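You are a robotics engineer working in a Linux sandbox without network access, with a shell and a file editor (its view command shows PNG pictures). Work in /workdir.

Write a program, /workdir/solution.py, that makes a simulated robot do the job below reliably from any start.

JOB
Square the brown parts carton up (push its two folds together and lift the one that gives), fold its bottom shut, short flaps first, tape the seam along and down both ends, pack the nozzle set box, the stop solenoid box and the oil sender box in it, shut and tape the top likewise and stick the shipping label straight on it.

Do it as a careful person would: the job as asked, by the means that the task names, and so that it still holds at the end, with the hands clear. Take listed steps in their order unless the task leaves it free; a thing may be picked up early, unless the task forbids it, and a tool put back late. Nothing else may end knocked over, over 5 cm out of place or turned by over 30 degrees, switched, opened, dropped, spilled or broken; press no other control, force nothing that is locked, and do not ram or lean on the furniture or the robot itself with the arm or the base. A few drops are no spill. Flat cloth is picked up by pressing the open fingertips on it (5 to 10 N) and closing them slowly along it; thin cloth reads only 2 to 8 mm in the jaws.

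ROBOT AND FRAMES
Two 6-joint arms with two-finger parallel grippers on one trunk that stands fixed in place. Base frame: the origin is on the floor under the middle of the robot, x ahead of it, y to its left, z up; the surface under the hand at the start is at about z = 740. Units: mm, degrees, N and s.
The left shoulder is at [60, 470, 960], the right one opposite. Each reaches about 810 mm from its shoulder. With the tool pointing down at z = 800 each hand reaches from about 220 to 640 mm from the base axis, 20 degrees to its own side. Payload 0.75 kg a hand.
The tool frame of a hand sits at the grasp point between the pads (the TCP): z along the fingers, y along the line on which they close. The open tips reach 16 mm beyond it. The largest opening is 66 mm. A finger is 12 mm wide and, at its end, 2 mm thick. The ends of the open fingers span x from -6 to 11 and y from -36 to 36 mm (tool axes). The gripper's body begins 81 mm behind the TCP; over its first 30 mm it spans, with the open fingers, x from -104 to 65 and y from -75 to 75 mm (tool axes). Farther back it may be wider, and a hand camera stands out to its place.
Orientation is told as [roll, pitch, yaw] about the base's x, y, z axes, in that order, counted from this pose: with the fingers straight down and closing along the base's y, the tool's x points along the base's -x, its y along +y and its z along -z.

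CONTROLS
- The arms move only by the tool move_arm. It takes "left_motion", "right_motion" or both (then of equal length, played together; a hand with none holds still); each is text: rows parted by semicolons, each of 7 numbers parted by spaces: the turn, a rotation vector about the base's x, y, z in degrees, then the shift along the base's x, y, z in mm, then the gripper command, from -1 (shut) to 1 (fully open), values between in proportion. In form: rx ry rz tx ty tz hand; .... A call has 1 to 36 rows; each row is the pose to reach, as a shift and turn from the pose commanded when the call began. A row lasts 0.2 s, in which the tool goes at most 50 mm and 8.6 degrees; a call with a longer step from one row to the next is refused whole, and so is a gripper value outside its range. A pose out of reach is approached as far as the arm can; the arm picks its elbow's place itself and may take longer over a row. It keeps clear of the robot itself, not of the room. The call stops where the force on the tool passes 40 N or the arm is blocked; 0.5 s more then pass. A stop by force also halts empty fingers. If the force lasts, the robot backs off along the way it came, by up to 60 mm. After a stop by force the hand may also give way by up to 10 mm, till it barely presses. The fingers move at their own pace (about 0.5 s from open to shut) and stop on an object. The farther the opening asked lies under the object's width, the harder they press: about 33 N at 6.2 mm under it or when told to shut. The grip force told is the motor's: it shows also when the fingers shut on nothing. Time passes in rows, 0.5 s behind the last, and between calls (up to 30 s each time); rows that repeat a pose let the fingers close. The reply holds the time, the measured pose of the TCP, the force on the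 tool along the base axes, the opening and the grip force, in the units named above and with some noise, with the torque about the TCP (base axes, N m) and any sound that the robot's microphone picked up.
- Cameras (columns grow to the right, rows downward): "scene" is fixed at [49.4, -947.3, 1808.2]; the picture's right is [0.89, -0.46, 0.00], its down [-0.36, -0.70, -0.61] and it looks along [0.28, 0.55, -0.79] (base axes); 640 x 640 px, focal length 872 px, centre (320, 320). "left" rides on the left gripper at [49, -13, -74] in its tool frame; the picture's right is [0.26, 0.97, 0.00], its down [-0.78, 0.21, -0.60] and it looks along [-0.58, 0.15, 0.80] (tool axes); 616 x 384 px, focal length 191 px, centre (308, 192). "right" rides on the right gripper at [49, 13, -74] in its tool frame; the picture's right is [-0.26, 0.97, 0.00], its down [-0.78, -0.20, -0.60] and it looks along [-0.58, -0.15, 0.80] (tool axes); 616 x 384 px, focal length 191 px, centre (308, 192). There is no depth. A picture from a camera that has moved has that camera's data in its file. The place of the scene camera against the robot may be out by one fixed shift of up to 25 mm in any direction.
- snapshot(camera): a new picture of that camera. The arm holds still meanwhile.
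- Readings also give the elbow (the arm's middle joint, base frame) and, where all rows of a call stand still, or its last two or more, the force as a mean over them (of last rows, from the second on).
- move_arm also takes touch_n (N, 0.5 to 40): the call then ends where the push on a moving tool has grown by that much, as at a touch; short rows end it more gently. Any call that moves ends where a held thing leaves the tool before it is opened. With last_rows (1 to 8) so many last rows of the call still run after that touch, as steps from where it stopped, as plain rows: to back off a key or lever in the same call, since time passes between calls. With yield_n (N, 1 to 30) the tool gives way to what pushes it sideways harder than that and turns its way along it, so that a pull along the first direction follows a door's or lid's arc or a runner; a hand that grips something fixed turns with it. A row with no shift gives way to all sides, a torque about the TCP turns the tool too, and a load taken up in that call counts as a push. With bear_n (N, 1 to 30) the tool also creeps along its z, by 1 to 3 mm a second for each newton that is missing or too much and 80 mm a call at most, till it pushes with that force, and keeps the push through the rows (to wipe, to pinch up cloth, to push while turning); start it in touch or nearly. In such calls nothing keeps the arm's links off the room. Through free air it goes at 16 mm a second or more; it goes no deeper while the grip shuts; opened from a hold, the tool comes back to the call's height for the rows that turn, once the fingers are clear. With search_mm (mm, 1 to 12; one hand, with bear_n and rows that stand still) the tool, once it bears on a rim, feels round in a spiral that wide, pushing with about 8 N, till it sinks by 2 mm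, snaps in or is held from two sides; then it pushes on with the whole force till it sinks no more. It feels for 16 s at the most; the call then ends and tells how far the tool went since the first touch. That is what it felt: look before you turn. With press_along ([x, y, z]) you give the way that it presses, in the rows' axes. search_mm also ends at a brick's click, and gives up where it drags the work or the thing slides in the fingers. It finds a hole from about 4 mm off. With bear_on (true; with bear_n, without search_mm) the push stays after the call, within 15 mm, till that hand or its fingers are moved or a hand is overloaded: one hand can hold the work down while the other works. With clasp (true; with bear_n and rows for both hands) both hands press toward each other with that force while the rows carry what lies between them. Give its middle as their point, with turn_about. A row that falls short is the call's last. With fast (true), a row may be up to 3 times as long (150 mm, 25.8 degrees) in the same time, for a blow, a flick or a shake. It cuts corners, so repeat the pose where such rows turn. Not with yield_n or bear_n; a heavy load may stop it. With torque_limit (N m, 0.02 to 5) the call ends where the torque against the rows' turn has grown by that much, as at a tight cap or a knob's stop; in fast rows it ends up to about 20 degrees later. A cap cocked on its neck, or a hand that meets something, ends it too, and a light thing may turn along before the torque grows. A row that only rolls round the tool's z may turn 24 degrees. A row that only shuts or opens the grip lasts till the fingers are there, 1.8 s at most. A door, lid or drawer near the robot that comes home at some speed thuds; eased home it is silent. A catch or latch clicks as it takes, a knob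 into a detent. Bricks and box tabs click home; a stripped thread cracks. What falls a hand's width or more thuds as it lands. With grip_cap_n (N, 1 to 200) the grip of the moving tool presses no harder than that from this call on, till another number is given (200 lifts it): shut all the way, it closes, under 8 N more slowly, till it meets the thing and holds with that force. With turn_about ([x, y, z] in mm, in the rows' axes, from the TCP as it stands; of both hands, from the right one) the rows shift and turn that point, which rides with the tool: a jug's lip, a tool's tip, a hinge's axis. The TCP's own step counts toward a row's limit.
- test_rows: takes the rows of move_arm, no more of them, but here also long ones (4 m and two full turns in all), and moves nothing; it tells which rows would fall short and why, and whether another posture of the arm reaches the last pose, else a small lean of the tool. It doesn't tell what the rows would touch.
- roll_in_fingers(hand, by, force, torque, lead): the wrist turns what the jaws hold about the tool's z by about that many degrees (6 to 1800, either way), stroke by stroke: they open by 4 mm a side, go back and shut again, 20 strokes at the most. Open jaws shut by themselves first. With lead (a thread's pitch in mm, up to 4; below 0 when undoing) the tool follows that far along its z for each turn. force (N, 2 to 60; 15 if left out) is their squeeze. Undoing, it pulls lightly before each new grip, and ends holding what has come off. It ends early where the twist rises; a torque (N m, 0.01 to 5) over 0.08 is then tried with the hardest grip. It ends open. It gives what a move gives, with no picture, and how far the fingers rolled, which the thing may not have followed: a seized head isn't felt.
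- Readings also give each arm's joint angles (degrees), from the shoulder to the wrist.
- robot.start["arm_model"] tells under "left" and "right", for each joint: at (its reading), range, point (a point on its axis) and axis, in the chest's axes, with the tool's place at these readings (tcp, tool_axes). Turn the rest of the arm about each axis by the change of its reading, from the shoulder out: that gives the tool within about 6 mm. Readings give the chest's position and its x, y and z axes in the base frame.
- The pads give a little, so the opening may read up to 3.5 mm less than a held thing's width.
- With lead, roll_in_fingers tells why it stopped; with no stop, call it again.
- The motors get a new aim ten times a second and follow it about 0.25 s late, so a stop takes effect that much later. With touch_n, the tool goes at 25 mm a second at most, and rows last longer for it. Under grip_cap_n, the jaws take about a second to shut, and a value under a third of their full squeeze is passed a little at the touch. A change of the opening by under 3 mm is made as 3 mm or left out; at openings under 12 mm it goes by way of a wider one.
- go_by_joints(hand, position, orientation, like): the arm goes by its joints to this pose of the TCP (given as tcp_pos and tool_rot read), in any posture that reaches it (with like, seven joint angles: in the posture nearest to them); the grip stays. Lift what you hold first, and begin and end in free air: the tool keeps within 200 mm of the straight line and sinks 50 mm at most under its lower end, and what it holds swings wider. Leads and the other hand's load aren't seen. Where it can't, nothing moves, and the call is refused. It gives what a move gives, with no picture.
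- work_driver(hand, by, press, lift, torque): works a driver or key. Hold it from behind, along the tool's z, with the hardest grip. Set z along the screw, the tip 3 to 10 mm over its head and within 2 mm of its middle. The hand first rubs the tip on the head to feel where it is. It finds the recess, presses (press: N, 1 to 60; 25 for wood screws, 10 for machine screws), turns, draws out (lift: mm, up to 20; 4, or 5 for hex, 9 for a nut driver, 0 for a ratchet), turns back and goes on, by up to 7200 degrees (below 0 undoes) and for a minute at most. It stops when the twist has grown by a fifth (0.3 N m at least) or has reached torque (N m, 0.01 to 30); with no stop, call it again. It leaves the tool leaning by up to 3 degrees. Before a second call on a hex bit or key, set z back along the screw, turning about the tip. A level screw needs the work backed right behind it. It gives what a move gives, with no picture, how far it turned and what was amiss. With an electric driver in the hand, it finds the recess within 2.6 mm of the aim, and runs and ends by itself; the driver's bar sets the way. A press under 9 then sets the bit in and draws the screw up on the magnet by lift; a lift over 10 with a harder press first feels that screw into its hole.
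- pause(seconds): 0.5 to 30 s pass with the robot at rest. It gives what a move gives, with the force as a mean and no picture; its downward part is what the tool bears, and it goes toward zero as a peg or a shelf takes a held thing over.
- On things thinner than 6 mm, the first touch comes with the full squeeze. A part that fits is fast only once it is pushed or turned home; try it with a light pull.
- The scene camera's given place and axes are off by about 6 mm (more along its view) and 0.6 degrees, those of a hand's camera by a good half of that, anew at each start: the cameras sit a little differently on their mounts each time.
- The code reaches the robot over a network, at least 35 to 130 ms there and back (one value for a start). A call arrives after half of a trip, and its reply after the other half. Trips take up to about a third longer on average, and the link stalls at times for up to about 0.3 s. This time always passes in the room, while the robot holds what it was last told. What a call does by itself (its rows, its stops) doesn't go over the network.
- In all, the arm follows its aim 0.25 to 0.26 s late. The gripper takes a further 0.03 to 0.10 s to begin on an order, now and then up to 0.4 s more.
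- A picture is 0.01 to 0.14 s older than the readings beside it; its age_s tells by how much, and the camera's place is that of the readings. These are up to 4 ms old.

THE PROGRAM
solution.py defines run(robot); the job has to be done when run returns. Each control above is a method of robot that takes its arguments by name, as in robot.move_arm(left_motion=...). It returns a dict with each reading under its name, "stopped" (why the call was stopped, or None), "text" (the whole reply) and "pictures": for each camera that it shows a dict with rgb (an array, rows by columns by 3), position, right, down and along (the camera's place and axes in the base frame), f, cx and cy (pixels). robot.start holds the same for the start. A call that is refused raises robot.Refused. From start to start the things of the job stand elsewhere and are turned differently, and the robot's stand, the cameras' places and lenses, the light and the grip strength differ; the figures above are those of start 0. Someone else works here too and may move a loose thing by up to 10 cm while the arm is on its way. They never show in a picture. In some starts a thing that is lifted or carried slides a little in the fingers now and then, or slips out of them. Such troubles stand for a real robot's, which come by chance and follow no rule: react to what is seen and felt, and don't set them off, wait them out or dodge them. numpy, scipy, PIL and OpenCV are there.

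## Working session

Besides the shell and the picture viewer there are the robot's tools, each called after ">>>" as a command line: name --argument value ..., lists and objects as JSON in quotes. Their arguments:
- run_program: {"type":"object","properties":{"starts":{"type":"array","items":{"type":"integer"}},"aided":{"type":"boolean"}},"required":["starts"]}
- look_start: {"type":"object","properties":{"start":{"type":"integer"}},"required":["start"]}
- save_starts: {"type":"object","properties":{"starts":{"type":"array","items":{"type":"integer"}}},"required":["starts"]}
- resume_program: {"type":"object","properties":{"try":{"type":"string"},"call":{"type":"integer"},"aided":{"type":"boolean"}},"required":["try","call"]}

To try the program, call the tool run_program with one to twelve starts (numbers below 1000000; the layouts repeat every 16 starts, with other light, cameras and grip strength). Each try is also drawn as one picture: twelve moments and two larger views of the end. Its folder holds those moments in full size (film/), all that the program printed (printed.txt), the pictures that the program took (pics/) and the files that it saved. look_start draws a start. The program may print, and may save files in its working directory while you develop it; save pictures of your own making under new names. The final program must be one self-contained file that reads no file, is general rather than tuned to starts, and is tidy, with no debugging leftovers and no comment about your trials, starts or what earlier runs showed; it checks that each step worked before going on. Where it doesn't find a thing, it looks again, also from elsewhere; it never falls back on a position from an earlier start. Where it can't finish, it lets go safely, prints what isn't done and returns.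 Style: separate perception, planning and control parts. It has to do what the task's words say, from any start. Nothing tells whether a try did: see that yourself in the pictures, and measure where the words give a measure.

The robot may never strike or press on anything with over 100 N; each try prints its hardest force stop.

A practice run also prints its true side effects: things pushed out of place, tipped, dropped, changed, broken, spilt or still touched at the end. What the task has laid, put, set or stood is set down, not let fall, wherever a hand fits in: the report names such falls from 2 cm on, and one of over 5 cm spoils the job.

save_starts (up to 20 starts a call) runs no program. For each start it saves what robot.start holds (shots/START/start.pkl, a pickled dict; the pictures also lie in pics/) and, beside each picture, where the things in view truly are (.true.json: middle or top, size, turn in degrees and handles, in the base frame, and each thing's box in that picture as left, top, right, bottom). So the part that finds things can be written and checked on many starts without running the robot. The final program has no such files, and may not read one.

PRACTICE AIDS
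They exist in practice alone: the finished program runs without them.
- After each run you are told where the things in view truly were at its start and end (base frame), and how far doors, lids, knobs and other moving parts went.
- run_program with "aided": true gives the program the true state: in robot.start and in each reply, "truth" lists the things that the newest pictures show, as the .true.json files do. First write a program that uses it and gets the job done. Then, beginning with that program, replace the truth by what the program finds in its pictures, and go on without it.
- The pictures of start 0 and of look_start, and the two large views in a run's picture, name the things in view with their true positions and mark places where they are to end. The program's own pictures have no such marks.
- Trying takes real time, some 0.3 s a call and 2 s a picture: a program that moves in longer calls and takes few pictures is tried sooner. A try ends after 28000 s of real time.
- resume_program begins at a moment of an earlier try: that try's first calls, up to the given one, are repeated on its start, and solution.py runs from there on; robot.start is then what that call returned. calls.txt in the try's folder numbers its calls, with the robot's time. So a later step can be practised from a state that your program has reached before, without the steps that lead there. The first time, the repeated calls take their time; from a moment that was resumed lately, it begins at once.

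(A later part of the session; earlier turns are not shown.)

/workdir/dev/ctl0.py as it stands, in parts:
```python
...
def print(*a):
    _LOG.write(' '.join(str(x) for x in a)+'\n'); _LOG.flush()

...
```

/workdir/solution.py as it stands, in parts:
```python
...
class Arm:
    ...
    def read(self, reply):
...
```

>>> resume_program --try "175_start177" --call 427 --aided true

```text
start 177: the program ran to its end; ended at 775 s after 52 calls; force stops 0; side effects: none; picture: runs/183_start177/film.png
truly, at the start (base frame, mm): brown parts carton middle [470.0, -94.0, 742.0], turned -68.0 degrees; nozzle set box middle [361.0, 281.0, 756.0], turned -170.0 degrees; brown parts carton inside top [429.0, -111.0, 813.0], turned -68.0 degrees; stop solenoid box middle [346.0, 110.0, 762.0], turned -40.0 degrees; oil sender box middle [544.0, 86.0, 760.0], turned -159.0 degrees; shipping label middle [517.0, 198.0, 815.0], turned -91.0 degrees; brown parts carton left bottom flap middle [382.0, -97.0, 748.0], turned to 0.0 degrees (shut 90.0, open 0.0); brown parts carton front bottom flap middle [390.0, -127.0, 742.0], turned to 0.0 degrees (shut 90.0, open 0.0); brown parts carton left wall middle [459.0, -66.0, 748.0], turned to 2.0 degrees (shut 90.0, open 0.0); brown parts carton back bottom flap middle [443.0, -256.0, 751.0], turned to 0.0 degrees (shut 90.0, open 0.0); label feeder middle [550.0, 197.0, 777.0], turned -91.0 degrees; brown parts carton left top flap middle [535.0, -35.0, 748.0], turned to 0.0 degrees (shut 90.0, open 0.0); brown parts carton back wall middle [523.0, -223.0, 751.0], turned to 178.0 degrees (shut 90.0, open 0.0); brown parts carton right bottom flap middle [458.0, -283.0, 744.0], turned to -0.0 degrees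 (shut 90.0, open 0.0); brown parts carton front top flap middle [550.0, -61.0, 742.0], turned to 0.0 degrees (shut 90.0, open 0.0); brown parts carton right wall middle [535.0, -251.0, 744.0], turned to 2.0 degrees (shut 90.0, open 0.0)
truly, at the end (base frame, mm): brown parts carton middle [376.0, 5.0, 792.0], turned -18.0 degrees; stop solenoid box middle [413.0, -80.0, 770.0], turned 76.0 degrees; shipping label middle [517.0, 198.0, 815.0], turned -91.0 degrees; brown parts carton back top flap middle [345.0, -113.0, 871.0], turned to 37.8 degrees (shut 90.0, open 0.0); brown parts carton front top flap middle [368.0, -17.0, 870.0], turned to 41.8 degrees (shut 90.0, open 0.0); brown parts carton left top flap middle [294.0, -42.0, 840.0], turned to 88.4 degrees (shut 90.0, open 0.0); brown parts carton right top flap middle [419.0, -86.0, 840.0], turned to 88.3 degrees (shut 90.0, open 0.0); brown parts carton back wall middle [338.0, -133.0, 792.0], turned to 92.7 degrees (shut 90.0, open 0.0); brown parts carton right wall middle [454.0, -95.0, 792.0], turned to 87.3 degrees (shut 90.0, open 0.0); brown parts carton right bottom flap middle [419.0, -86.0, 745.0], turned to 89.7 degrees (shut 90.0, open 0.0); blue tape gun middle [508.0, -511.0, 769.0], turned -18.0 degrees; label feeder middle [550.0, 197.0, 777.0], turned -91.0 degrees
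truly, parts that move: brown parts carton left bottom flap turns from 90 (shut) to 0 (open) degrees: 0 at the start, 0 to 0 on the way, 0 at the end; brown parts carton front bottom flap turns from 90 (shut) to 0 (open) degrees: 0 at the start, 0 to 0 on the way, 0 at the end; brown parts carton left wall turns from 90 (shut) to 0 (open) degrees: 2 at the start, 2 to 87.3 on the way, 87.3 at the end; brown parts carton back bottom flap turns from 90 (shut) to 0 (open) degrees: 0 at the start, 0 to 0 on the way, 0 at the end; brown parts carton left top flap turns from 90 (shut) to 0 (open) degrees: 0 at the start, 0 to 88.4 on the way, 88.4 at the end; brown parts carton back wall turns from 90 (shut) to 0 (open) degrees: 178 at the start, 92.7 to 178 on the way, 92.7 at the end; brown parts carton right bottom flap turns from 90 (shut) to 0 (open) degrees: -0 at the start, -0 to 89.7 on the way, 89.7 at the end; brown parts carton front top flap turns from 90 (shut) to 0 (open) degrees: 0 at the start, 0 to 41.8 on the way, 41.8 at the end
```

```bash
cd /workdir; cat runs/183_start177/log.txt | cut -c1-160
```

```text
== ck14 @411 t=706.4 f
#419 locate tape 505,-543,13,1,1 err 37,2,-1
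tipped [458.0, -499.0, 769.0] 23.0 0
  DIP r 26,18,94,-44,83,25 > -49,27,69,27,96,-114 960/932/979 locate
#438 locate tape 458,-504,24,1,0 err 0,-5,1
#442 glance tape right 459,-503,23 err 1,-4,-0
#463 locate tape 510,-516,342,1,0 err 2,-5,0
== ck15 @463 t=775.3 END
```

```bash
cd /workdir && wc -l src/*.py && cat dev/mk.sh && cat src/{geo,things,see,plan,ctl,job}.py > solution.py && python -m py_compile solution.py && wc solution.py && (python -m pyflakes solution.py 2>&1 | head -40); awk 'length>120' solution.py | wc -l; awk 'length>130' solution.py | wc -l
```

```text
   209 src/ctl.py
   185 src/dev.py
   165 src/geo.py
   925 src/job.py
   666 src/plan.py
   567 src/see.py
   182 src/things.py
  2899 total
#!/bin/bash
# build an experiment: stdin is appended to the libs
cd /workdir; cat src/geo.py src/things.py src/see.py src/plan.py src/ctl.py $(ls src/job.py 2>/dev/null) src/dev.py "$@" - > solution.py; python3 -m py_compile solution.py
  2714  15090 128716 solution.py
python3.13: No module named pyflakes
32
0
```

```bash
cd /workdir && cat src/job.py
```

```text
# ======================================================================================
# The job: getting about and looking, which every step needs
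# ======================================================================================

class Unfinished(Exception):
    """The job can't go on."""


def attempts(failure, count=3):
    """Counts the tries at a step, which leaves the loop once it is seen to have worked."""
    yield from range(count)
    raise Unfinished(failure)


class Worker:
    """The robot, and what it knows of the bench."""

    def __init__(self, robot):
        self.rig = Rig(robot)
        self.left, self.right = self.rig.left, self.rig.right
        self.eyes, self.poses, self.doubted = None, {}, set()
        self.taping_place = self.packing_place = self.gun_home = None
        self.tube = self.tipped = self.standing = None
        self.top = UPRIGHT_TOP
        self.put_down = None

    @property
    def mouth(self):
        return on_bench(self.standing, self.top)

    @property
    def clear_level(self):
        """The height at which the fingertips pass over everything."""
        return self.top + FLAP + 45

    def room(self, but, standing=None):
        """What a hand that goes for this thing has to keep clear of, now or once the carton stands somewhere."""
        standing = self.standing if standing is None else standing
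        if standing is None:
            return room_of(self.poses, *(name for name in self.poses if name != but))
        others = (name for name in self.poses if name not in (but, CARTON))
        return room_of(self.poses, *others) + [standing_obstacle(standing)]

    def both(self, pose_of, frame, *steps, **options):
        """Both hands go through poses that mirror each other."""
        self.rig.move(**{hand: [pose_of(frame, hand, *step) for step in steps] for hand in HANDS}, **options)

    def rise(self, *hands):
        low = {hand: raised(hand, self.rig.arms[hand].goal, self.clear_level) for hand in hands
               if self.rig.arms[hand].goal[0][2] < self.clear_level - 5}
        if low:
            step = min(map(lifting_step, low, low.values())) if self.put_down else 40
            self.rig.move(step=step, free=True, **low)

    def hop(self, **poses):
        """Up, across and down to the given poses. A hand that is not named goes to its rest; None keeps it still."""
        poses = {hand: pose for hand, pose in {**REST, **poses}.items() if pose is not None}
        moving = {hand: pose for hand, pose in poses.items()
                  if steps_needed(self.rig.arms[hand].goal, pose, 8, 3) > 1 or pose is not REST[hand]}
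        for _ in range(2):
            self.rise(*moving)
            if not moving or self.rig.travel(**{hand: raised(hand, pose, self.clear_level) for hand, pose in moving.items()}):
                break
        low = {hand: pose for hand, pose in moving.items() if pose[0][2] < self.clear_level}
        if low:
            self.rig.move(free=True, **low)

    def check_grip(self, hand, width):
        if not -12 < self.rig.arms[hand].width - width < 11:
            raise Mishap(f"the {hand} hand doesn't hold what it should")

    def lower(self, *hands):
        """Lowers a load till it touches down."""
        self.rig.move(step=5, touch_n=10, **{hand: lifted(self.rig.arms[hand].goal, -130) for hand in hands})

    def let_go(self):
        """Puts down what is held, opens the hands and draws them back along the fingers."""
        with contextlib.suppress(Mishap):
            if self.put_down:
                self.put_down()
        self.put_down = None
        for hand, arm in self.rig.arms.items():
            with contextlib.suppress(Mishap):
                self.rig.move(dwell=2, grip_cap_n=200, **{hand: (None, None, min(FULL_OPENING, arm.width + 16))})
                if arm.p[2] < self.clear_level + 60:
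                    back = within_reach(hand, arm.p - 110 * arm.R[:, 2] + 10 * Z, arm.R)
                    self.rig.move(step=20, free=True, **{hand: (back, arm.R)})

    @contextlib.contextmanager
    def careful(self):
        """After a mishap the hands let go safely, so that the step can look and try again."""
        try:
            yield
        except Mishap:
            self.let_go()
        self.put_down = None

    def pictures(self, *cameras):
        return [self.eyes.picture(shot) for shot in self.rig.shoot(*cameras)]

    def view(self, **poses):
        with self.careful():
            self.hop(**{hand: raised(hand, pose, self.clear_level) for hand, pose in poses.items()})

    def look(self, target, finder, skew=0.0):
        """Looks at a place from more and more sides till the finder gives something."""
        pictures = []
        for variant in range(3):
            self.view(**side_views(vec(*target), variant, skew))
            pictures += self.pictures(*HANDS, "scene")
            found = finder(pictures)
            if found is not None:
                return found
        return None

    def overview(self, variant):
        shots = []
        for i, poses in enumerate(survey_poses(variant)):
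            self.view(**poses)
            shots += self.rig.shoot(*HANDS, *["scene"] * (i % 4 == 0))
        return shots

    def screened(self, pictures, name):
        """The pictures without what the feeder and the standing carton may hide of a thing."""
        parts = on_table([(None, FEEDER)], *self.poses[LABEL])
        if self.standing is not None:
            parts += standing_carton(self.top)(self.standing)
        level = max(solid[:, 2].max() for _, solid in MODELS[name](self.poses[name]))
        return [picture.hide([solid for _, solid in parts], level) for picture in pictures]

    def locate(self, name, finder=None):
        """Finds a thing on the table near where it was last seen, else anywhere."""
        last, finder = self.poses[name], finder or FINDERS[name]
        pose = self.look((*last[:2], TABLE), lambda pictures: finder(self.screened(pictures, name), around(last, 180)))
        for variant in attempts(f"the {name} is nowhere to be seen"):
            if pose is None:
                pose = finder(self.screened(map(self.eyes.picture, self.overview(variant)), name))
            if pose is not None:
                self.poses[name] = pose[:3]
                return pose

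    def glance(self, name, *hands):
        """The thing's pose as seen from where the hands hover; None unless it has hardly changed."""
        last = self.poses[name]
        pose = sure(Fit(MODELS[name], last, (8, 8, 5), self.screened(self.pictures(*hands, "scene"), name)), 0.4)
        return pose if pose is not None and near(pose, last, 15, 12) else None

    def confirm(self, name, *hands):
        """Makes sure that nobody has moved a thing. One that had to be looked for just now is taken to be there."""
        pose = self.glance(name, *hands)
        if pose is None and name not in self.doubted:
            self.doubted.add(name)
            raise Mishap(f"the {name} has been moved")
        self.doubted.discard(name)
        return self.poses[name] if pose is None else pose

    def sees_standing(self, top, guesses):
        """The hands look from opposite corners, so that each sees one short flap against the table."""
        found = self.look((*guesses[0][:2], top - 50), lambda pictures: find_standing_carton(pictures, top, guesses), 48)
        if found is not None:
            self.top, self.standing = top, found
        return found is not None

    def see_carton(self, place=None, flaps=None):
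        """Finds the standing carton, which may have gone to a place, and each flap to an angle. Gives their angles."""
        places = [self.standing[:3]] + [place] * (place is not None)
        before = self.standing[3:].clip(None, 90)
        angles = product(*map(set, zip(before, before if flaps is None else flaps)))
        guesses = [vec(*where, *some) for where in places for some in angles]
        if not self.sees_standing(self.top, guesses):
            raise Unfinished("the carton isn't standing where it should")
        return self.standing[3:]


def survey(worker):
    """Finds everything, calibrates the arms and cameras on it, and chooses where to work."""
    for variant in range(3):
        shots = worker.overview(variant)
        eyes = worker.eyes = Eyes(shots)
        eyes.calibrate(shots, [(flat_carton, spot_flat_carton([eyes.picture(shot) for shot in shots]))])
        found = find_everything([eyes.picture(shot) for shot in shots])
        if CARTON in found:
            fit = eyes.calibrate(shots, [(MODELS[name], pose) for name, pose in found.items()])
            worker.poses.update(zip(found, fit.values.reshape(-1, 3)))
            if len(worker.poses) == len(FINDERS) and fit.agreement > 0.75:
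                for hand, arm in worker.rig.arms.items():
                    arm.correct(eyes.offsets[hand])
                worker.taping_place, worker.packing_place = taping_place(worker.poses), packing_place(worker.poses)
                return
    raise Unfinished("not all things are seen clearly")


# ======================================================================================
# The job: picking things up and setting them down
# ======================================================================================

def take_box(worker, name, hold):
    """The last of the way is straight down, so that leaning fingers also pass the box's edges."""
    hand, rig = hold.hand, worker.rig
    worker.hop(**{hand: raised(hand, box_grip(name, worker.poses[name], hold, 85), 0)})
    pose = worker.poses[name] = worker.confirm(name, hand)
    rig.settle(**{hand: box_grip(name, pose, hold, lift=36)})
    rig.move(step=12, **{hand: box_grip(name, pose, hold)})
    if norm(rig.arms[hand].lag()) > 9:
        raise Mishap(f"a finger has landed on the {name}")
    rig.move(dwell=3, **{hand: (None, None, 0)})
    worker.check_grip(hand, BOXES[name][2])
    worker.put_down = functools.partial(return_box, worker, name, hold)


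def set_box_down(worker, name, spot, hold):
    hand, level, move = hold.hand, hold._replace(roll=0), worker.rig.move
    move(step=15, **{hand: box_grip(name, spot, level, lift=10, opening=0)})
    move(step=5, **{hand: box_grip(name, spot, level, lift=-4, opening=0)})
    move(dwell=2, **{hand: box_grip(name, spot, level, lift=-1)})
    worker.poses[name], worker.put_down = spot, None
    move(step=20, free=True, **{hand: raised(hand, box_grip(name, spot, level, 85), 0)})


def lift_box(worker, hand, pose):
    worker.rig.move(step=min(15, lifting_step(hand, pose)), free=True, **{hand: pose})


def return_box(worker, name, hold):
    """Takes a box back to where it was picked up, or failing that lowers it where it is."""
    worker.check_grip(hold.hand, BOXES[name][2])
    try:
        worker.hop(**{hold.hand: box_grip(name, worker.poses[name], hold._replace(roll=0), lift=40, opening=0)})
        set_box_down(worker, name, worker.poses[name], hold)
    except Mishap:
        worker.lower(hold.hand)


def move_box(worker, name, spot_cost):
    """Carries a box to the spot on the table that costs least."""
    for _ in attempts(f"the {name} can't be moved", 6):
        room = worker.room(name)
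        hold, spot = plan_carry(name, worker.poses[name], room, spot_cost)
        with worker.careful():
            take_box(worker, name, hold)
            way = carrying_way(name, worker.poses[name], spot, hold, room)
            lift_box(worker, hold.hand, way[0])
            worker.rig.move(step=25, free=True, **{hold.hand: way[1:]})
            worker.check_grip(hold.hand, BOXES[name][2])
            set_box_down(worker, name, spot, hold)
        if near(worker.locate(name), spot, 20, 180) and hold.hand == "left":
            return


def grab_gun(worker):
    """Picks the gun up by its handle."""
    move, arm = worker.rig.move, worker.right
    worker.hop(right=gun_grip(handy(worker.poses[GUN]), 130))
    pose = worker.poses[GUN] = worker.confirm(GUN, "right")
    if worker.gun_home is None:
        worker.gun_home = pose
    move(right=gun_grip(handy(pose), 45), step=15, free=True)
    worker.rig.settle(right=gun_grip(handy(pose), 45))
    move(right=gun_grip(handy(pose)), step=10, free=True)
    move(right=(None, None, 0), dwell=5)
    worker.check_grip("right", GUN_HANDLE_WIDTH)
    worker.put_down = functools.partial(lay_gun, worker, pose)
    move(right=(arm.p + 150 * Z, None), step=15, free=True)


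def carry_gun(worker, *poses):
    """The gun is heavy, so it goes slowly."""
    for pose in poses:
        worker.rig.travel(right=pose, pace=0.6)
        worker.check_grip("right", GUN_HANDLE_WIDTH)


def set_gun_down(worker, spot):
    move, arm, pose = worker.rig.move, worker.right, handy(spot)
    carry_gun(worker, gun_grip(pose, lift=150, opening=0))
    move(right=gun_grip(pose, lift=40, opening=0), step=15, free=True)
    worker.check_grip("right", GUN_HANDLE_WIDTH)
    move(right=gun_grip(pose, lift=-4, opening=0), step=5)
    move(right=(None, None, 50), dwell=3)
    worker.poses[GUN], worker.put_down = pose, None
    move(right=(arm.p + 15 * Z, None), step=10)
    move(right=(arm.p + 130 * Z, None), step=20, free=True)


def lay_gun(worker, spot):
    worker.check_grip("right", GUN_HANDLE_WIDTH)
    worker.hop(right=gun_grip(handy(spot), lift=150, opening=0))
    set_gun_down(worker, spot)


def hang_gun(worker, side):
    """Lifts the gun by the end of its handle in a light grip, in which it swings down."""
    rig, pose = worker.rig, worker.poses[GUN]
    grip = functools.partial(tail_grip, pose, side, tail_lean(pose, side, worker.room(GUN)))
    worker.hop(right=grip(110))
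    rig.move(right=grip(45), step=15, free=True)
    rig.settle(right=grip(45))
    rig.move(right=grip(), step=10, free=True)
    rig.move(right=(None, None, 0), dwell=7, grip_cap_n=12)
    worker.check_grip("right", GUN_HANDLE_WIDTH + 5)
    rig.move(right=raised("right", worker.right.goal, HANGING_LEVEL), step=12, free=True)


def lay_hanging_gun(worker, spot):
    move, way = worker.rig.move, laying_way(spot)
    worker.rig.travel(right=raised("right", way[0], HANGING_LEVEL), pace=0.4)
    worker.check_grip("right", GUN_HANDLE_WIDTH)
    move(right=way, step=10)
    move(right=(None, None, 50), dwell=3, grip_cap_n=200)
    worker.poses[GUN] = spot
    move(right=(worker.right.p + 130 * Z, None), step=15, free=True)


def tip_gun(worker, side):
    rig, pose = worker.rig, worker.poses[GUN]
    sense, flip, tilt = tipping_plan(pose, side, worker.room(GUN))
    grip = functools.partial(roll_grip, pose, sense, flip)
    worker.hop(right=grip(0, 70))
    rig.settle(right=grip(0, 45))
    rig.move(right=grip(0), step=8)
    rig.move(right=(None, None, 0), dwell=4)
    worker.check_grip("right", GUN_ROLL_WIDTH)
    rig.move(right=[grip(tilt * share, 2, 0) for share in (0.25, 0.5, 0.75, 1)], step=8, swing=4)
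    rig.move(right=(None, None, FULL_OPENING), dwell=3)
    rig.move(right=grip(tilt, 60), step=6, free=True)
< truncated lines 328-588 >
...ht(*LIFTING_WAY[0])], step=25, free=True)
    move(right=[right(*step) for step in LIFTING_WAY[1:] + FOLDING_WAY], step=8, dwell=10)


def fold_sides(worker):
    """Creases the long flaps over the short ones. They spring halfway back, and are held down for the tape."""
    for attempt in attempts("the long flaps don't fold", 4):
        with worker.careful():
            if worker.top == UPRIGHT_TOP:
                fold_sides_singly(worker)
            elif attempt and max(worker.standing[5:]) > 12:
                fold_sides_in_turn(worker)
            else:
                fold_sides_together(worker)
            worker.both(side_folder, worker.mouth, (40, 20), (25, 60), (0, 90), step=20, free=True)
        if min(worker.see_carton(flaps=(90, 90, 45, 45))[2:]) > 22:
            return


def spread_sides(worker):
    """Bends the long flaps outwards, to make room for a hand."""
    for _ in attempts("the long flaps don't stay open"):
        both = functools.partial(worker.both, side_folder, worker.mouth)
        with worker.careful():
            worker.hop(**{hand: side_folder(worker.mouth, hand, 18, 100) for hand in HANDS})
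            both((18, 52), step=15, free=True)
            both((-10, 50), (-35, 37), (-48, 12), (-48, -3), (-44, -20), step=8, dwell=10)
            both((-40, 15), (-25, 55), (-15, 110), step=20, free=True)
        if max(worker.see_carton(flaps=(0, 0, -60, -60))[2:]) < -45:
            return


# ======================================================================================
# The job: taping
# ======================================================================================

def take_gun(worker):
    """Picks the gun up and sees how it sits in the hand."""
    grab_gun(worker)
    arm, pictures = worker.right, []
    for way, view in gun_showings(worker.mouth):
        worker.check_grip("right", GUN_HANDLE_WIDTH)
        worker.hop(left=view, right=None)
        carry_gun(worker, *way)
        pictures += [picture.relative_to(arm.p, arm.R) for picture in worker.pictures("left", "scene")]
    slip = find_held_gun(pictures)
    if slip is None:
        raise Mishap("the gun isn't seen in the hand")
    gun = HeldGun(slip)
    worker.put_down = functools.partial(put_gun_down, worker, gun)
    if norm(slip[:3]) > 25 or norm(slip[3:]) > 12:
        raise Mishap("the gun sits badly in the hand")
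    return gun


def roll(worker, gun, *steps, **options):
    worker.rig.move(right=[gun.rolling(worker.mouth, *step) for step in steps], **{"step": 5, "swing": 4, **options})
    worker.check_grip("right", GUN_HANDLE_WIDTH)


def tape_far_end(worker, gun):
    """Up the far wall, pressing till the tape is heard to run. The left hand holds both flaps shut."""
    mouth, rig = worker.mouth, worker.rig
    rig.travel(left=seam_holder(mouth, -30, 85))
    rig.move(left=seam_holder(mouth, -30, 50), free=True)
    rig.move(left=seam_holder(mouth, -30, 5), step=8)
    rig.press("left", seam_holder(mouth, -30, 0), -Z, 14)
    roll(worker, gun, (140, 40, 10), (130, -40, 10), step=25, free=True)
    rig.sounds.clear()
    for along in (74, 66, 58):
        roll(worker, gun, (100, -40, 10), (along, -40, 10), (along, -18, 10), (78, -12, 10))
        if rig.sounds[-1:] == ["rip"]:
            break
    rig.sounds.clear()


def tape_far_edge(worker, gun):
    """A hand that trails, or isn't held up by the flaps, shows the roller to be caught behind the edge."""
    for berth in (0, 16, 30):
        roll(worker, gun, *over_far_edge(berth))
        trailing, _, sinking = worker.right.lag() @ worker.mouth.R
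        if trailing > -11 and sinking < -5:
            return
    roll(worker, gun, (135, 5, 10))
    raise Mishap("the roller doesn't get over the edge")


def tape_far_half(worker, gun):
    """Off the seam the tape doesn't run, and is silent. The roller then starts again from the edge, to one side."""
    for aside in (0, -12, 12):
        if aside:
            roll(worker, gun, (25, 25, 0))
            gun.aside = aside
            roll(worker, gun, (96, 25, 0), (96, -3, 0), (65, -3, 0))
        heard = worker.rig.sounds.count("rip")
        roll(worker, gun, (25, -3, 0))
        if worker.rig.sounds.count("rip") > heard:
            return
    raise Mishap("the tape doesn't run")


def tape_near_half(worker, gun):
    """The left hand makes way and presses beside the tape; the gun leans over and goes on along the seam."""
    mouth, rig = worker.mouth, worker.rig
    rig.move(left=[seam_holder(mouth, -35, 15), seam_holder(mouth, -70, 70)], step=15, free=True)
    rig.move(left=[edge_holder(mouth, 150, 70), edge_holder(mouth, 100, 50), edge_holder(mouth, 45, 30)], free=True)
    rig.press("left", edge_holder(mouth, 45, 0), -Z, 14)
    over = gun.through_straight_wrist(mouth, 25, 36)
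    rig.move(right=[gun.rolling(mouth, 25, 36, 0), gun.rolling(mouth, 25, 36, -15), over[0]], step=20, swing=5, free=True)
    rig.turn_wrist_over("right", over)
    roll(worker, gun, (32, 22, -55), step=20, free=True)
    roll(worker, gun, *ALONG_NEAR_HALF)


def tape_near_end(worker, gun):
    """Feels for the near wall, rolls down it and cuts the tape.

    A roller that is caught under the flaps starts again lower, and one under which the tape is silent presses harder."""
    mouth, rig = worker.mouth, worker.rig
    roll(worker, gun, *ROUND_NEAR_EDGE, step=3)
    heard, way, height, lean, push = rig.sounds.count("rip"), [], -8, NEAR_LEAN, 10
    for _ in range(3):
        roll(worker, gun, *way, (NEAR_WALL - 10, height, lean), step=3)
        along = NEAR_WALL + rig.press("right", gun.rolling(mouth, NEAR_WALL, height, lean), mouth.x, push, 2.2 * push)
        end = height - 15
        roll(worker, gun, (along, end, lean), step=4)
        way = [(along, height, lean), (NEAR_WALL - 10, height + 4, lean)]
        if worker.right.lag() @ Z < -6:
            height = -20
        elif rig.sounds.count("rip") == heard:
            height, lean, push = -3, lean - 3, push + 3
        else:
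            break
    roll(worker, gun, *cutting_way(along, end), step=4, swing=3)
    roll(worker, gun, (-145, 70, -30), step=20, free=True)
    rig.move(left=edge_holder(mouth, 75, 60), step=20, free=True)


def put_gun_down(worker, gun):
    """Turns the wrist back, if it is turned over, and lays the gun where it was taken from."""
    mouth, move, arm = worker.mouth, worker.rig.move, worker.right
    worker.check_grip("right", GUN_HANDLE_WIDTH)
    worker.hop(right=None)
    low = 70 - mouth.local(arm.p + arm.R @ gun.roller)[2]
    if low > 10:
        move(right=lifted(arm.goal, low), step=20, free=True)
    if arm.joints[4] < 0:
        over = gun.through_straight_wrist(mouth, -20, 80)
        move(right=over[-1], step=30, swing=5, free=True)
        move(right=over[-2::-1], step=45, swing=8.1, free=True)
        move(right=gun.rolling(mouth, -20, 80, 0), free=True)
    worker.check_grip("right", GUN_HANDLE_WIDTH)
    carry_gun(worker, gun.beside(mouth, mouth.origin[2] + 80), gun.beside(mouth))
    set_gun_down(worker, worker.poses[GUN])


def is_taped(worker):
    pictures = []
    for poses in tape_views(worker.mouth):
        with worker.careful():
            worker.hop(**poses)
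        pictures += worker.pictures(*HANDS, "scene")
        if tape_is_whole(pictures, worker.mouth):
            return True
    return False


def tape_seam(worker):
    """The strip has to look whole, and to have been heard to be cut only once on its way from the far wall."""
    for _ in attempts("the tape doesn't cover the seam and both ends", 7):
        restore_place(worker)
        worker.locate(GUN)
        with worker.careful():
            gun = take_gun(worker)
            for stretch in (tape_far_end, tape_far_edge, tape_far_half, tape_near_half, tape_near_end, put_gun_down):
                stretch(worker, gun)
        if GUN not in worker.doubted:
            move_gun(worker, worker.poses[GUN])
        if min(worker.see_carton(flaps=SHUT)[2:]) > 65 and worker.rig.sounds.count("snap") < 2 and is_taped(worker):
            return


def return_gun(worker):
    move_gun(worker, worker.gun_home)


# ======================================================================================
# The job: packing
# ======================================================================================

def lower_into_carton(worker, name, hold):
    move, width = worker.rig.move, BOXES[name][2]
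    inside = functools.partial(in_carton, name, worker.mouth, hold)
    lift_box(worker, "left", box_grip(name, worker.poses[name], hold, lift=40, opening=0))
    worker.check_grip("left", width)
    worker.hop(left=inside(190))
    worker.rig.settle(left=inside(150))
    worker.check_grip("left", width)
    if not move(left=[inside(45), inside(10)], step=5, touch_n=16) and worker.left.p[2] > inside(20)[0][2]:
        raise Mishap(f"the {name} meets something on its way in")
    move(left=inside(-4), step=5, dwell=1)
    worker.check_grip("left", width)
    move(left=inside(-2, width + 10), dwell=2)
    worker.put_down = None
    move(left=[inside(45, width + 10), inside(190, width + 10)], step=20, free=True)


def is_packed(worker, name):
    """Looks into the carton, and for the box elsewhere if it isn't seen there."""
    worker.see_carton()
    with worker.careful():
        worker.hop(left=inside_view(worker.mouth))
    if shows_through(worker.pictures("left", "scene"), worker.mouth, BOXES[name][0]):
        return True
    return (np.abs(worker.mouth.local(vec(*worker.locate(name)[:2], 0))[:2]) < (HALF_LENGTH, HALF_WIDTH)).all()


def pack(name, worker):
    worker.locate(name)
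    for _ in attempts(f"the {name} doesn't get into the carton", 5):
        room = worker.room(name)
        if packing_hold(name, worker.poses[name], room)[1] > 45:
            move_box(worker, name, lambda spot: 2 * packing_hold(name, spot, room)[1])
        hold, _ = packing_hold(name, worker.poses[name], room)
        with worker.careful():
            take_box(worker, name, hold)
            lower_into_carton(worker, name, hold)
        if is_packed(worker, name):
            del worker.poses[name]
            return


# ======================================================================================
# The job: the label
# ======================================================================================

def take_label(worker, hold):
    """Pinches the label's free corner and lifts it straight off the feeder."""
    rig = worker.rig
    watch = raised("right", side_views(vec(*worker.poses[LABEL][:2], TABLE))["right"], worker.clear_level)
    worker.hop(left=label_grip(worker.poses[LABEL], LABEL_LEVEL + 20, hold, 60, 30), right=watch)
    worker.confirm(LABEL, "right")
    grip = functools.partial(label_grip, worker.poses[LABEL], hold=hold)
    rig.settle(left=grip(LABEL_LEVEL, back=30, opening=30))
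    rig.move(left=grip(LABEL_LEVEL, opening=30), step=8, free=True)
    rig.settle(left=grip(LABEL_LEVEL, opening=30))
    rig.move(left=(None, None, 0), dwell=4)
    rig.move(left=grip(LABEL_LEVEL + 30), step=3, free=True)
    rig.move(left=grip(LABEL_LEVEL + 110), step=15, free=True)


def aim_label(worker, hold):
    """Holds the label over its place. Gives the pose to aim at for it to land there, however it sits in the fingers."""
    mouth, place = worker.mouth, label_place(worker.mouth)
    hover, pictures = label_grip(place, worker.top + 45, hold), []
    for view in held_label_views(mouth):
        worker.hop(left=None, right=view)
        if not pictures:
            worker.rig.move(left=[lifted(hover, 40), hover], step=25, free=True)
        worker.rig.settle(left=hover)
        pictures += worker.pictures("right", "scene")
        seen = find_held_label(pictures, place, worker.top + 45, hold.tilt) if len(pictures) > 2 else None
        if seen is not None:
            return corrected(place, seen)
    raise Mishap("the label isn't in the hand")


def press_label(worker, along, opening):
    worker.rig.move(right=label_presser(worker.mouth, along, 10, opening), free=True)
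    worker.rig.press("right", label_presser(worker.mouth, along, 0, opening), -Z, 6)


def lay_label(worker, aim, hold):
    """The right hand sticks the far half down, so that the left one can slip out from under the near corner."""
    rig, mouth = worker.rig, worker.mouth
    level = worker.top + label_rest(hold)
    rig.settle(left=label_grip(aim, worker.top + 38, hold))
    rig.move(left=label_grip(aim, level, hold), step=3, dwell=1)
    rig.travel(right=label_presser(mouth, 28, 70, 26))
    press_label(worker, 28, 26)
    rig.move(left=label_grip(aim, level + 3, hold, 0, 10), dwell=3)
    rig.move(left=label_grip(aim, level, hold, 50, 10), step=4)
    worker.hop(right=None)
    for along in (18, 6, -6, -18):
        rig.move(right=lifted(worker.right.goal, 18), step=10, free=True)
        press_label(worker, along, 48)
    rig.move(right=lifted(worker.right.goal, 40), step=10, free=True)


def stick_label(worker):
    for _ in attempts("the label doesn't get on to the carton", 4):
        hold = label_hold(worker.locate(LABEL))
        with worker.careful():
            take_label(worker, hold)
            lay_label(worker, aim_label(worker, hold), hold)
        worker.see_carton()
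        place = label_place(worker.mouth)
        seen = worker.look((*place[:2], worker.top), lambda pictures: find_stuck_label(pictures, place, worker.top))
        if seen is not None:
            if not near(seen, place, 25, 6):
                raise Unfinished("the label has gone on crooked")
            return


# ======================================================================================
# The job, step by step
# ======================================================================================

STEPS = [("find the things", survey),
         ("square the carton up", square_carton),
         ("stand it bottom up", stand_upturned),
         ("fold the bottom's short flaps", fold_ends),
         ("fold the bottom's long flaps", fold_sides),
         ("tape the bottom", tape_seam),
         ("tip the carton over", tip_over),
         ("stand it upright", stand_upright),
         ("open its top", spread_sides),
         *((f"pack the {name}", functools.partial(pack, name)) for name in BOXES),
         ("fold the top's short flaps", fold_ends),
         ("fold the top's long flaps", fold_sides),
         ("tape the top", tape_seam),
         ("stick the label on", stick_label),
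         ("put the tape gun back", return_gun)]


def run(robot):
    worker = Worker(robot)
    for index, (_, step) in enumerate(STEPS):
        try:
            step(worker)
        except Exception as trouble:
            worker.let_go()
            print(f"Stopped: {trouble}. Not done: " + "; ".join(title for title, _ in STEPS[index:]) + ".")
            break
    else:
        print("The carton is packed, taped and labelled.")
    with contextlib.suppress(Mishap):
        worker.hop()
```

```bash
cd /workdir && python - <<'EOF'
import ast,re,builtins
src=open('solution.py').read()
tree=ast.parse(src)
# top-level definitions that are never used
names=[]
for n in tree.body:
    if isinstance(n,(ast.FunctionDef,ast.ClassDef)): names.append(n.name)
    elif isinstance(n,ast.Assign):
        for t in n.targets:
            for m in ast.walk(t):
                if isinstance(m,ast.Name): names.append(m.id)
    elif isinstance(n,(ast.Import,ast.ImportFrom)):
        for a in n.names: names.append((a.asname or a.name).split('.')[0])
used={}
for m in ast.walk(tree):
    if isinstance(m,ast.Name) and isinstance(m.ctx,ast.Load): used[m.id]=used.get(m.id,0)+1
attrs={m.attr for m in ast.walk(tree) if isinstance(m,ast.Attribute)}
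print('unused top:',[n for n in names if n not in used])
import collections
print('dups:',[k for k,v in collections.Counter(names).items() if v>1])
for c in tree.body:
    if isinstance(c,ast.ClassDef):
        for f in c.body:
            if isinstance(f,ast.FunctionDef) and f.name not in attrs and not f.name.startswith('__'): print('unused method',c.name,f.name)
# undefined names
import symtable
def walk(t,out):
    for s in t.get_symbols():
        if s.is_global() and s.is_referenced() and s.get_name() not in names and not hasattr(builtins,s.get_name()): out.add((t.get_name(),s.get_name()))
    for ch in t.get_children(): walk(ch,out)
o=set(); walk(symtable.symtable(src,'s','exec'),o); print('undefined',o)
# unused locals / args
for f in ast.walk(tree):
    if isinstance(f,ast.FunctionDef):
        st={m.id for m in ast.walk(f) if isinstance(m,ast.Name) and isinstance(m.ctx,ast.Store)}|{a.arg for a in f.args.args}
        ld={m.id for m in ast.walk(f) if isinstance(m,ast.Name) and isinstance(m.ctx,ast.Load)}
        u=[x for x in st-ld if x not in('_','self')]
        if u: print('unused local',f.name,u)
EOF
grep -n "print(\|open(\|pickle\|truth\|TODO\|debug\|start [0-9]\|run [0-9]" solution.py; sed -n 1,40p solution.py
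```

```text
unused top: ['run']
dups: []
undefined {('top', 'y'), ('top', 'x'), ('top', 'k'), ('top', 'z'), ('top', 'v'), ('top', 'name')}
2171:def crack_open(worker, carton, height):
2223:                crack_open(worker, carton, FOLD_LEVEL + (0, 1.5, -1.5)[attempt % 3])
2709:            print(f"Stopped: {trouble}. Not done: " + "; ".join(title for title, _ in STEPS[index:]) + ".")
2712:        print("The carton is packed, taped and labelled.")
"""Makes up the parts carton, packs its three boxes, tapes it shut and labels it.

In order: geometry and shapes; perception, which fits the shapes to pictures; planning, which turns what was found
into hand poses; control, which plays those on the arms; and the job, whose steps each look at their own result.
Units are mm, degrees and N, in the robot's base frame.
"""
import collections
import contextlib
import functools
import itertools
import math
import re

import cv2
import numpy as np
from scipy.optimize import least_squares
from scipy.spatial.transform import Rotation

# ======================================================================================
# Geometry
# ======================================================================================

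X, Y, Z = np.eye(3)
TOOL_DOWN = np.diag([-1.0, 1.0, -1.0])


def vec(*values):
    return np.array(values, float)


def norm(v):
    return float(np.linalg.norm(v))


def unit(v):
    return np.asarray(v, float) / norm(v)


def sin(degrees):
    return math.sin(math.radians(degrees))
```

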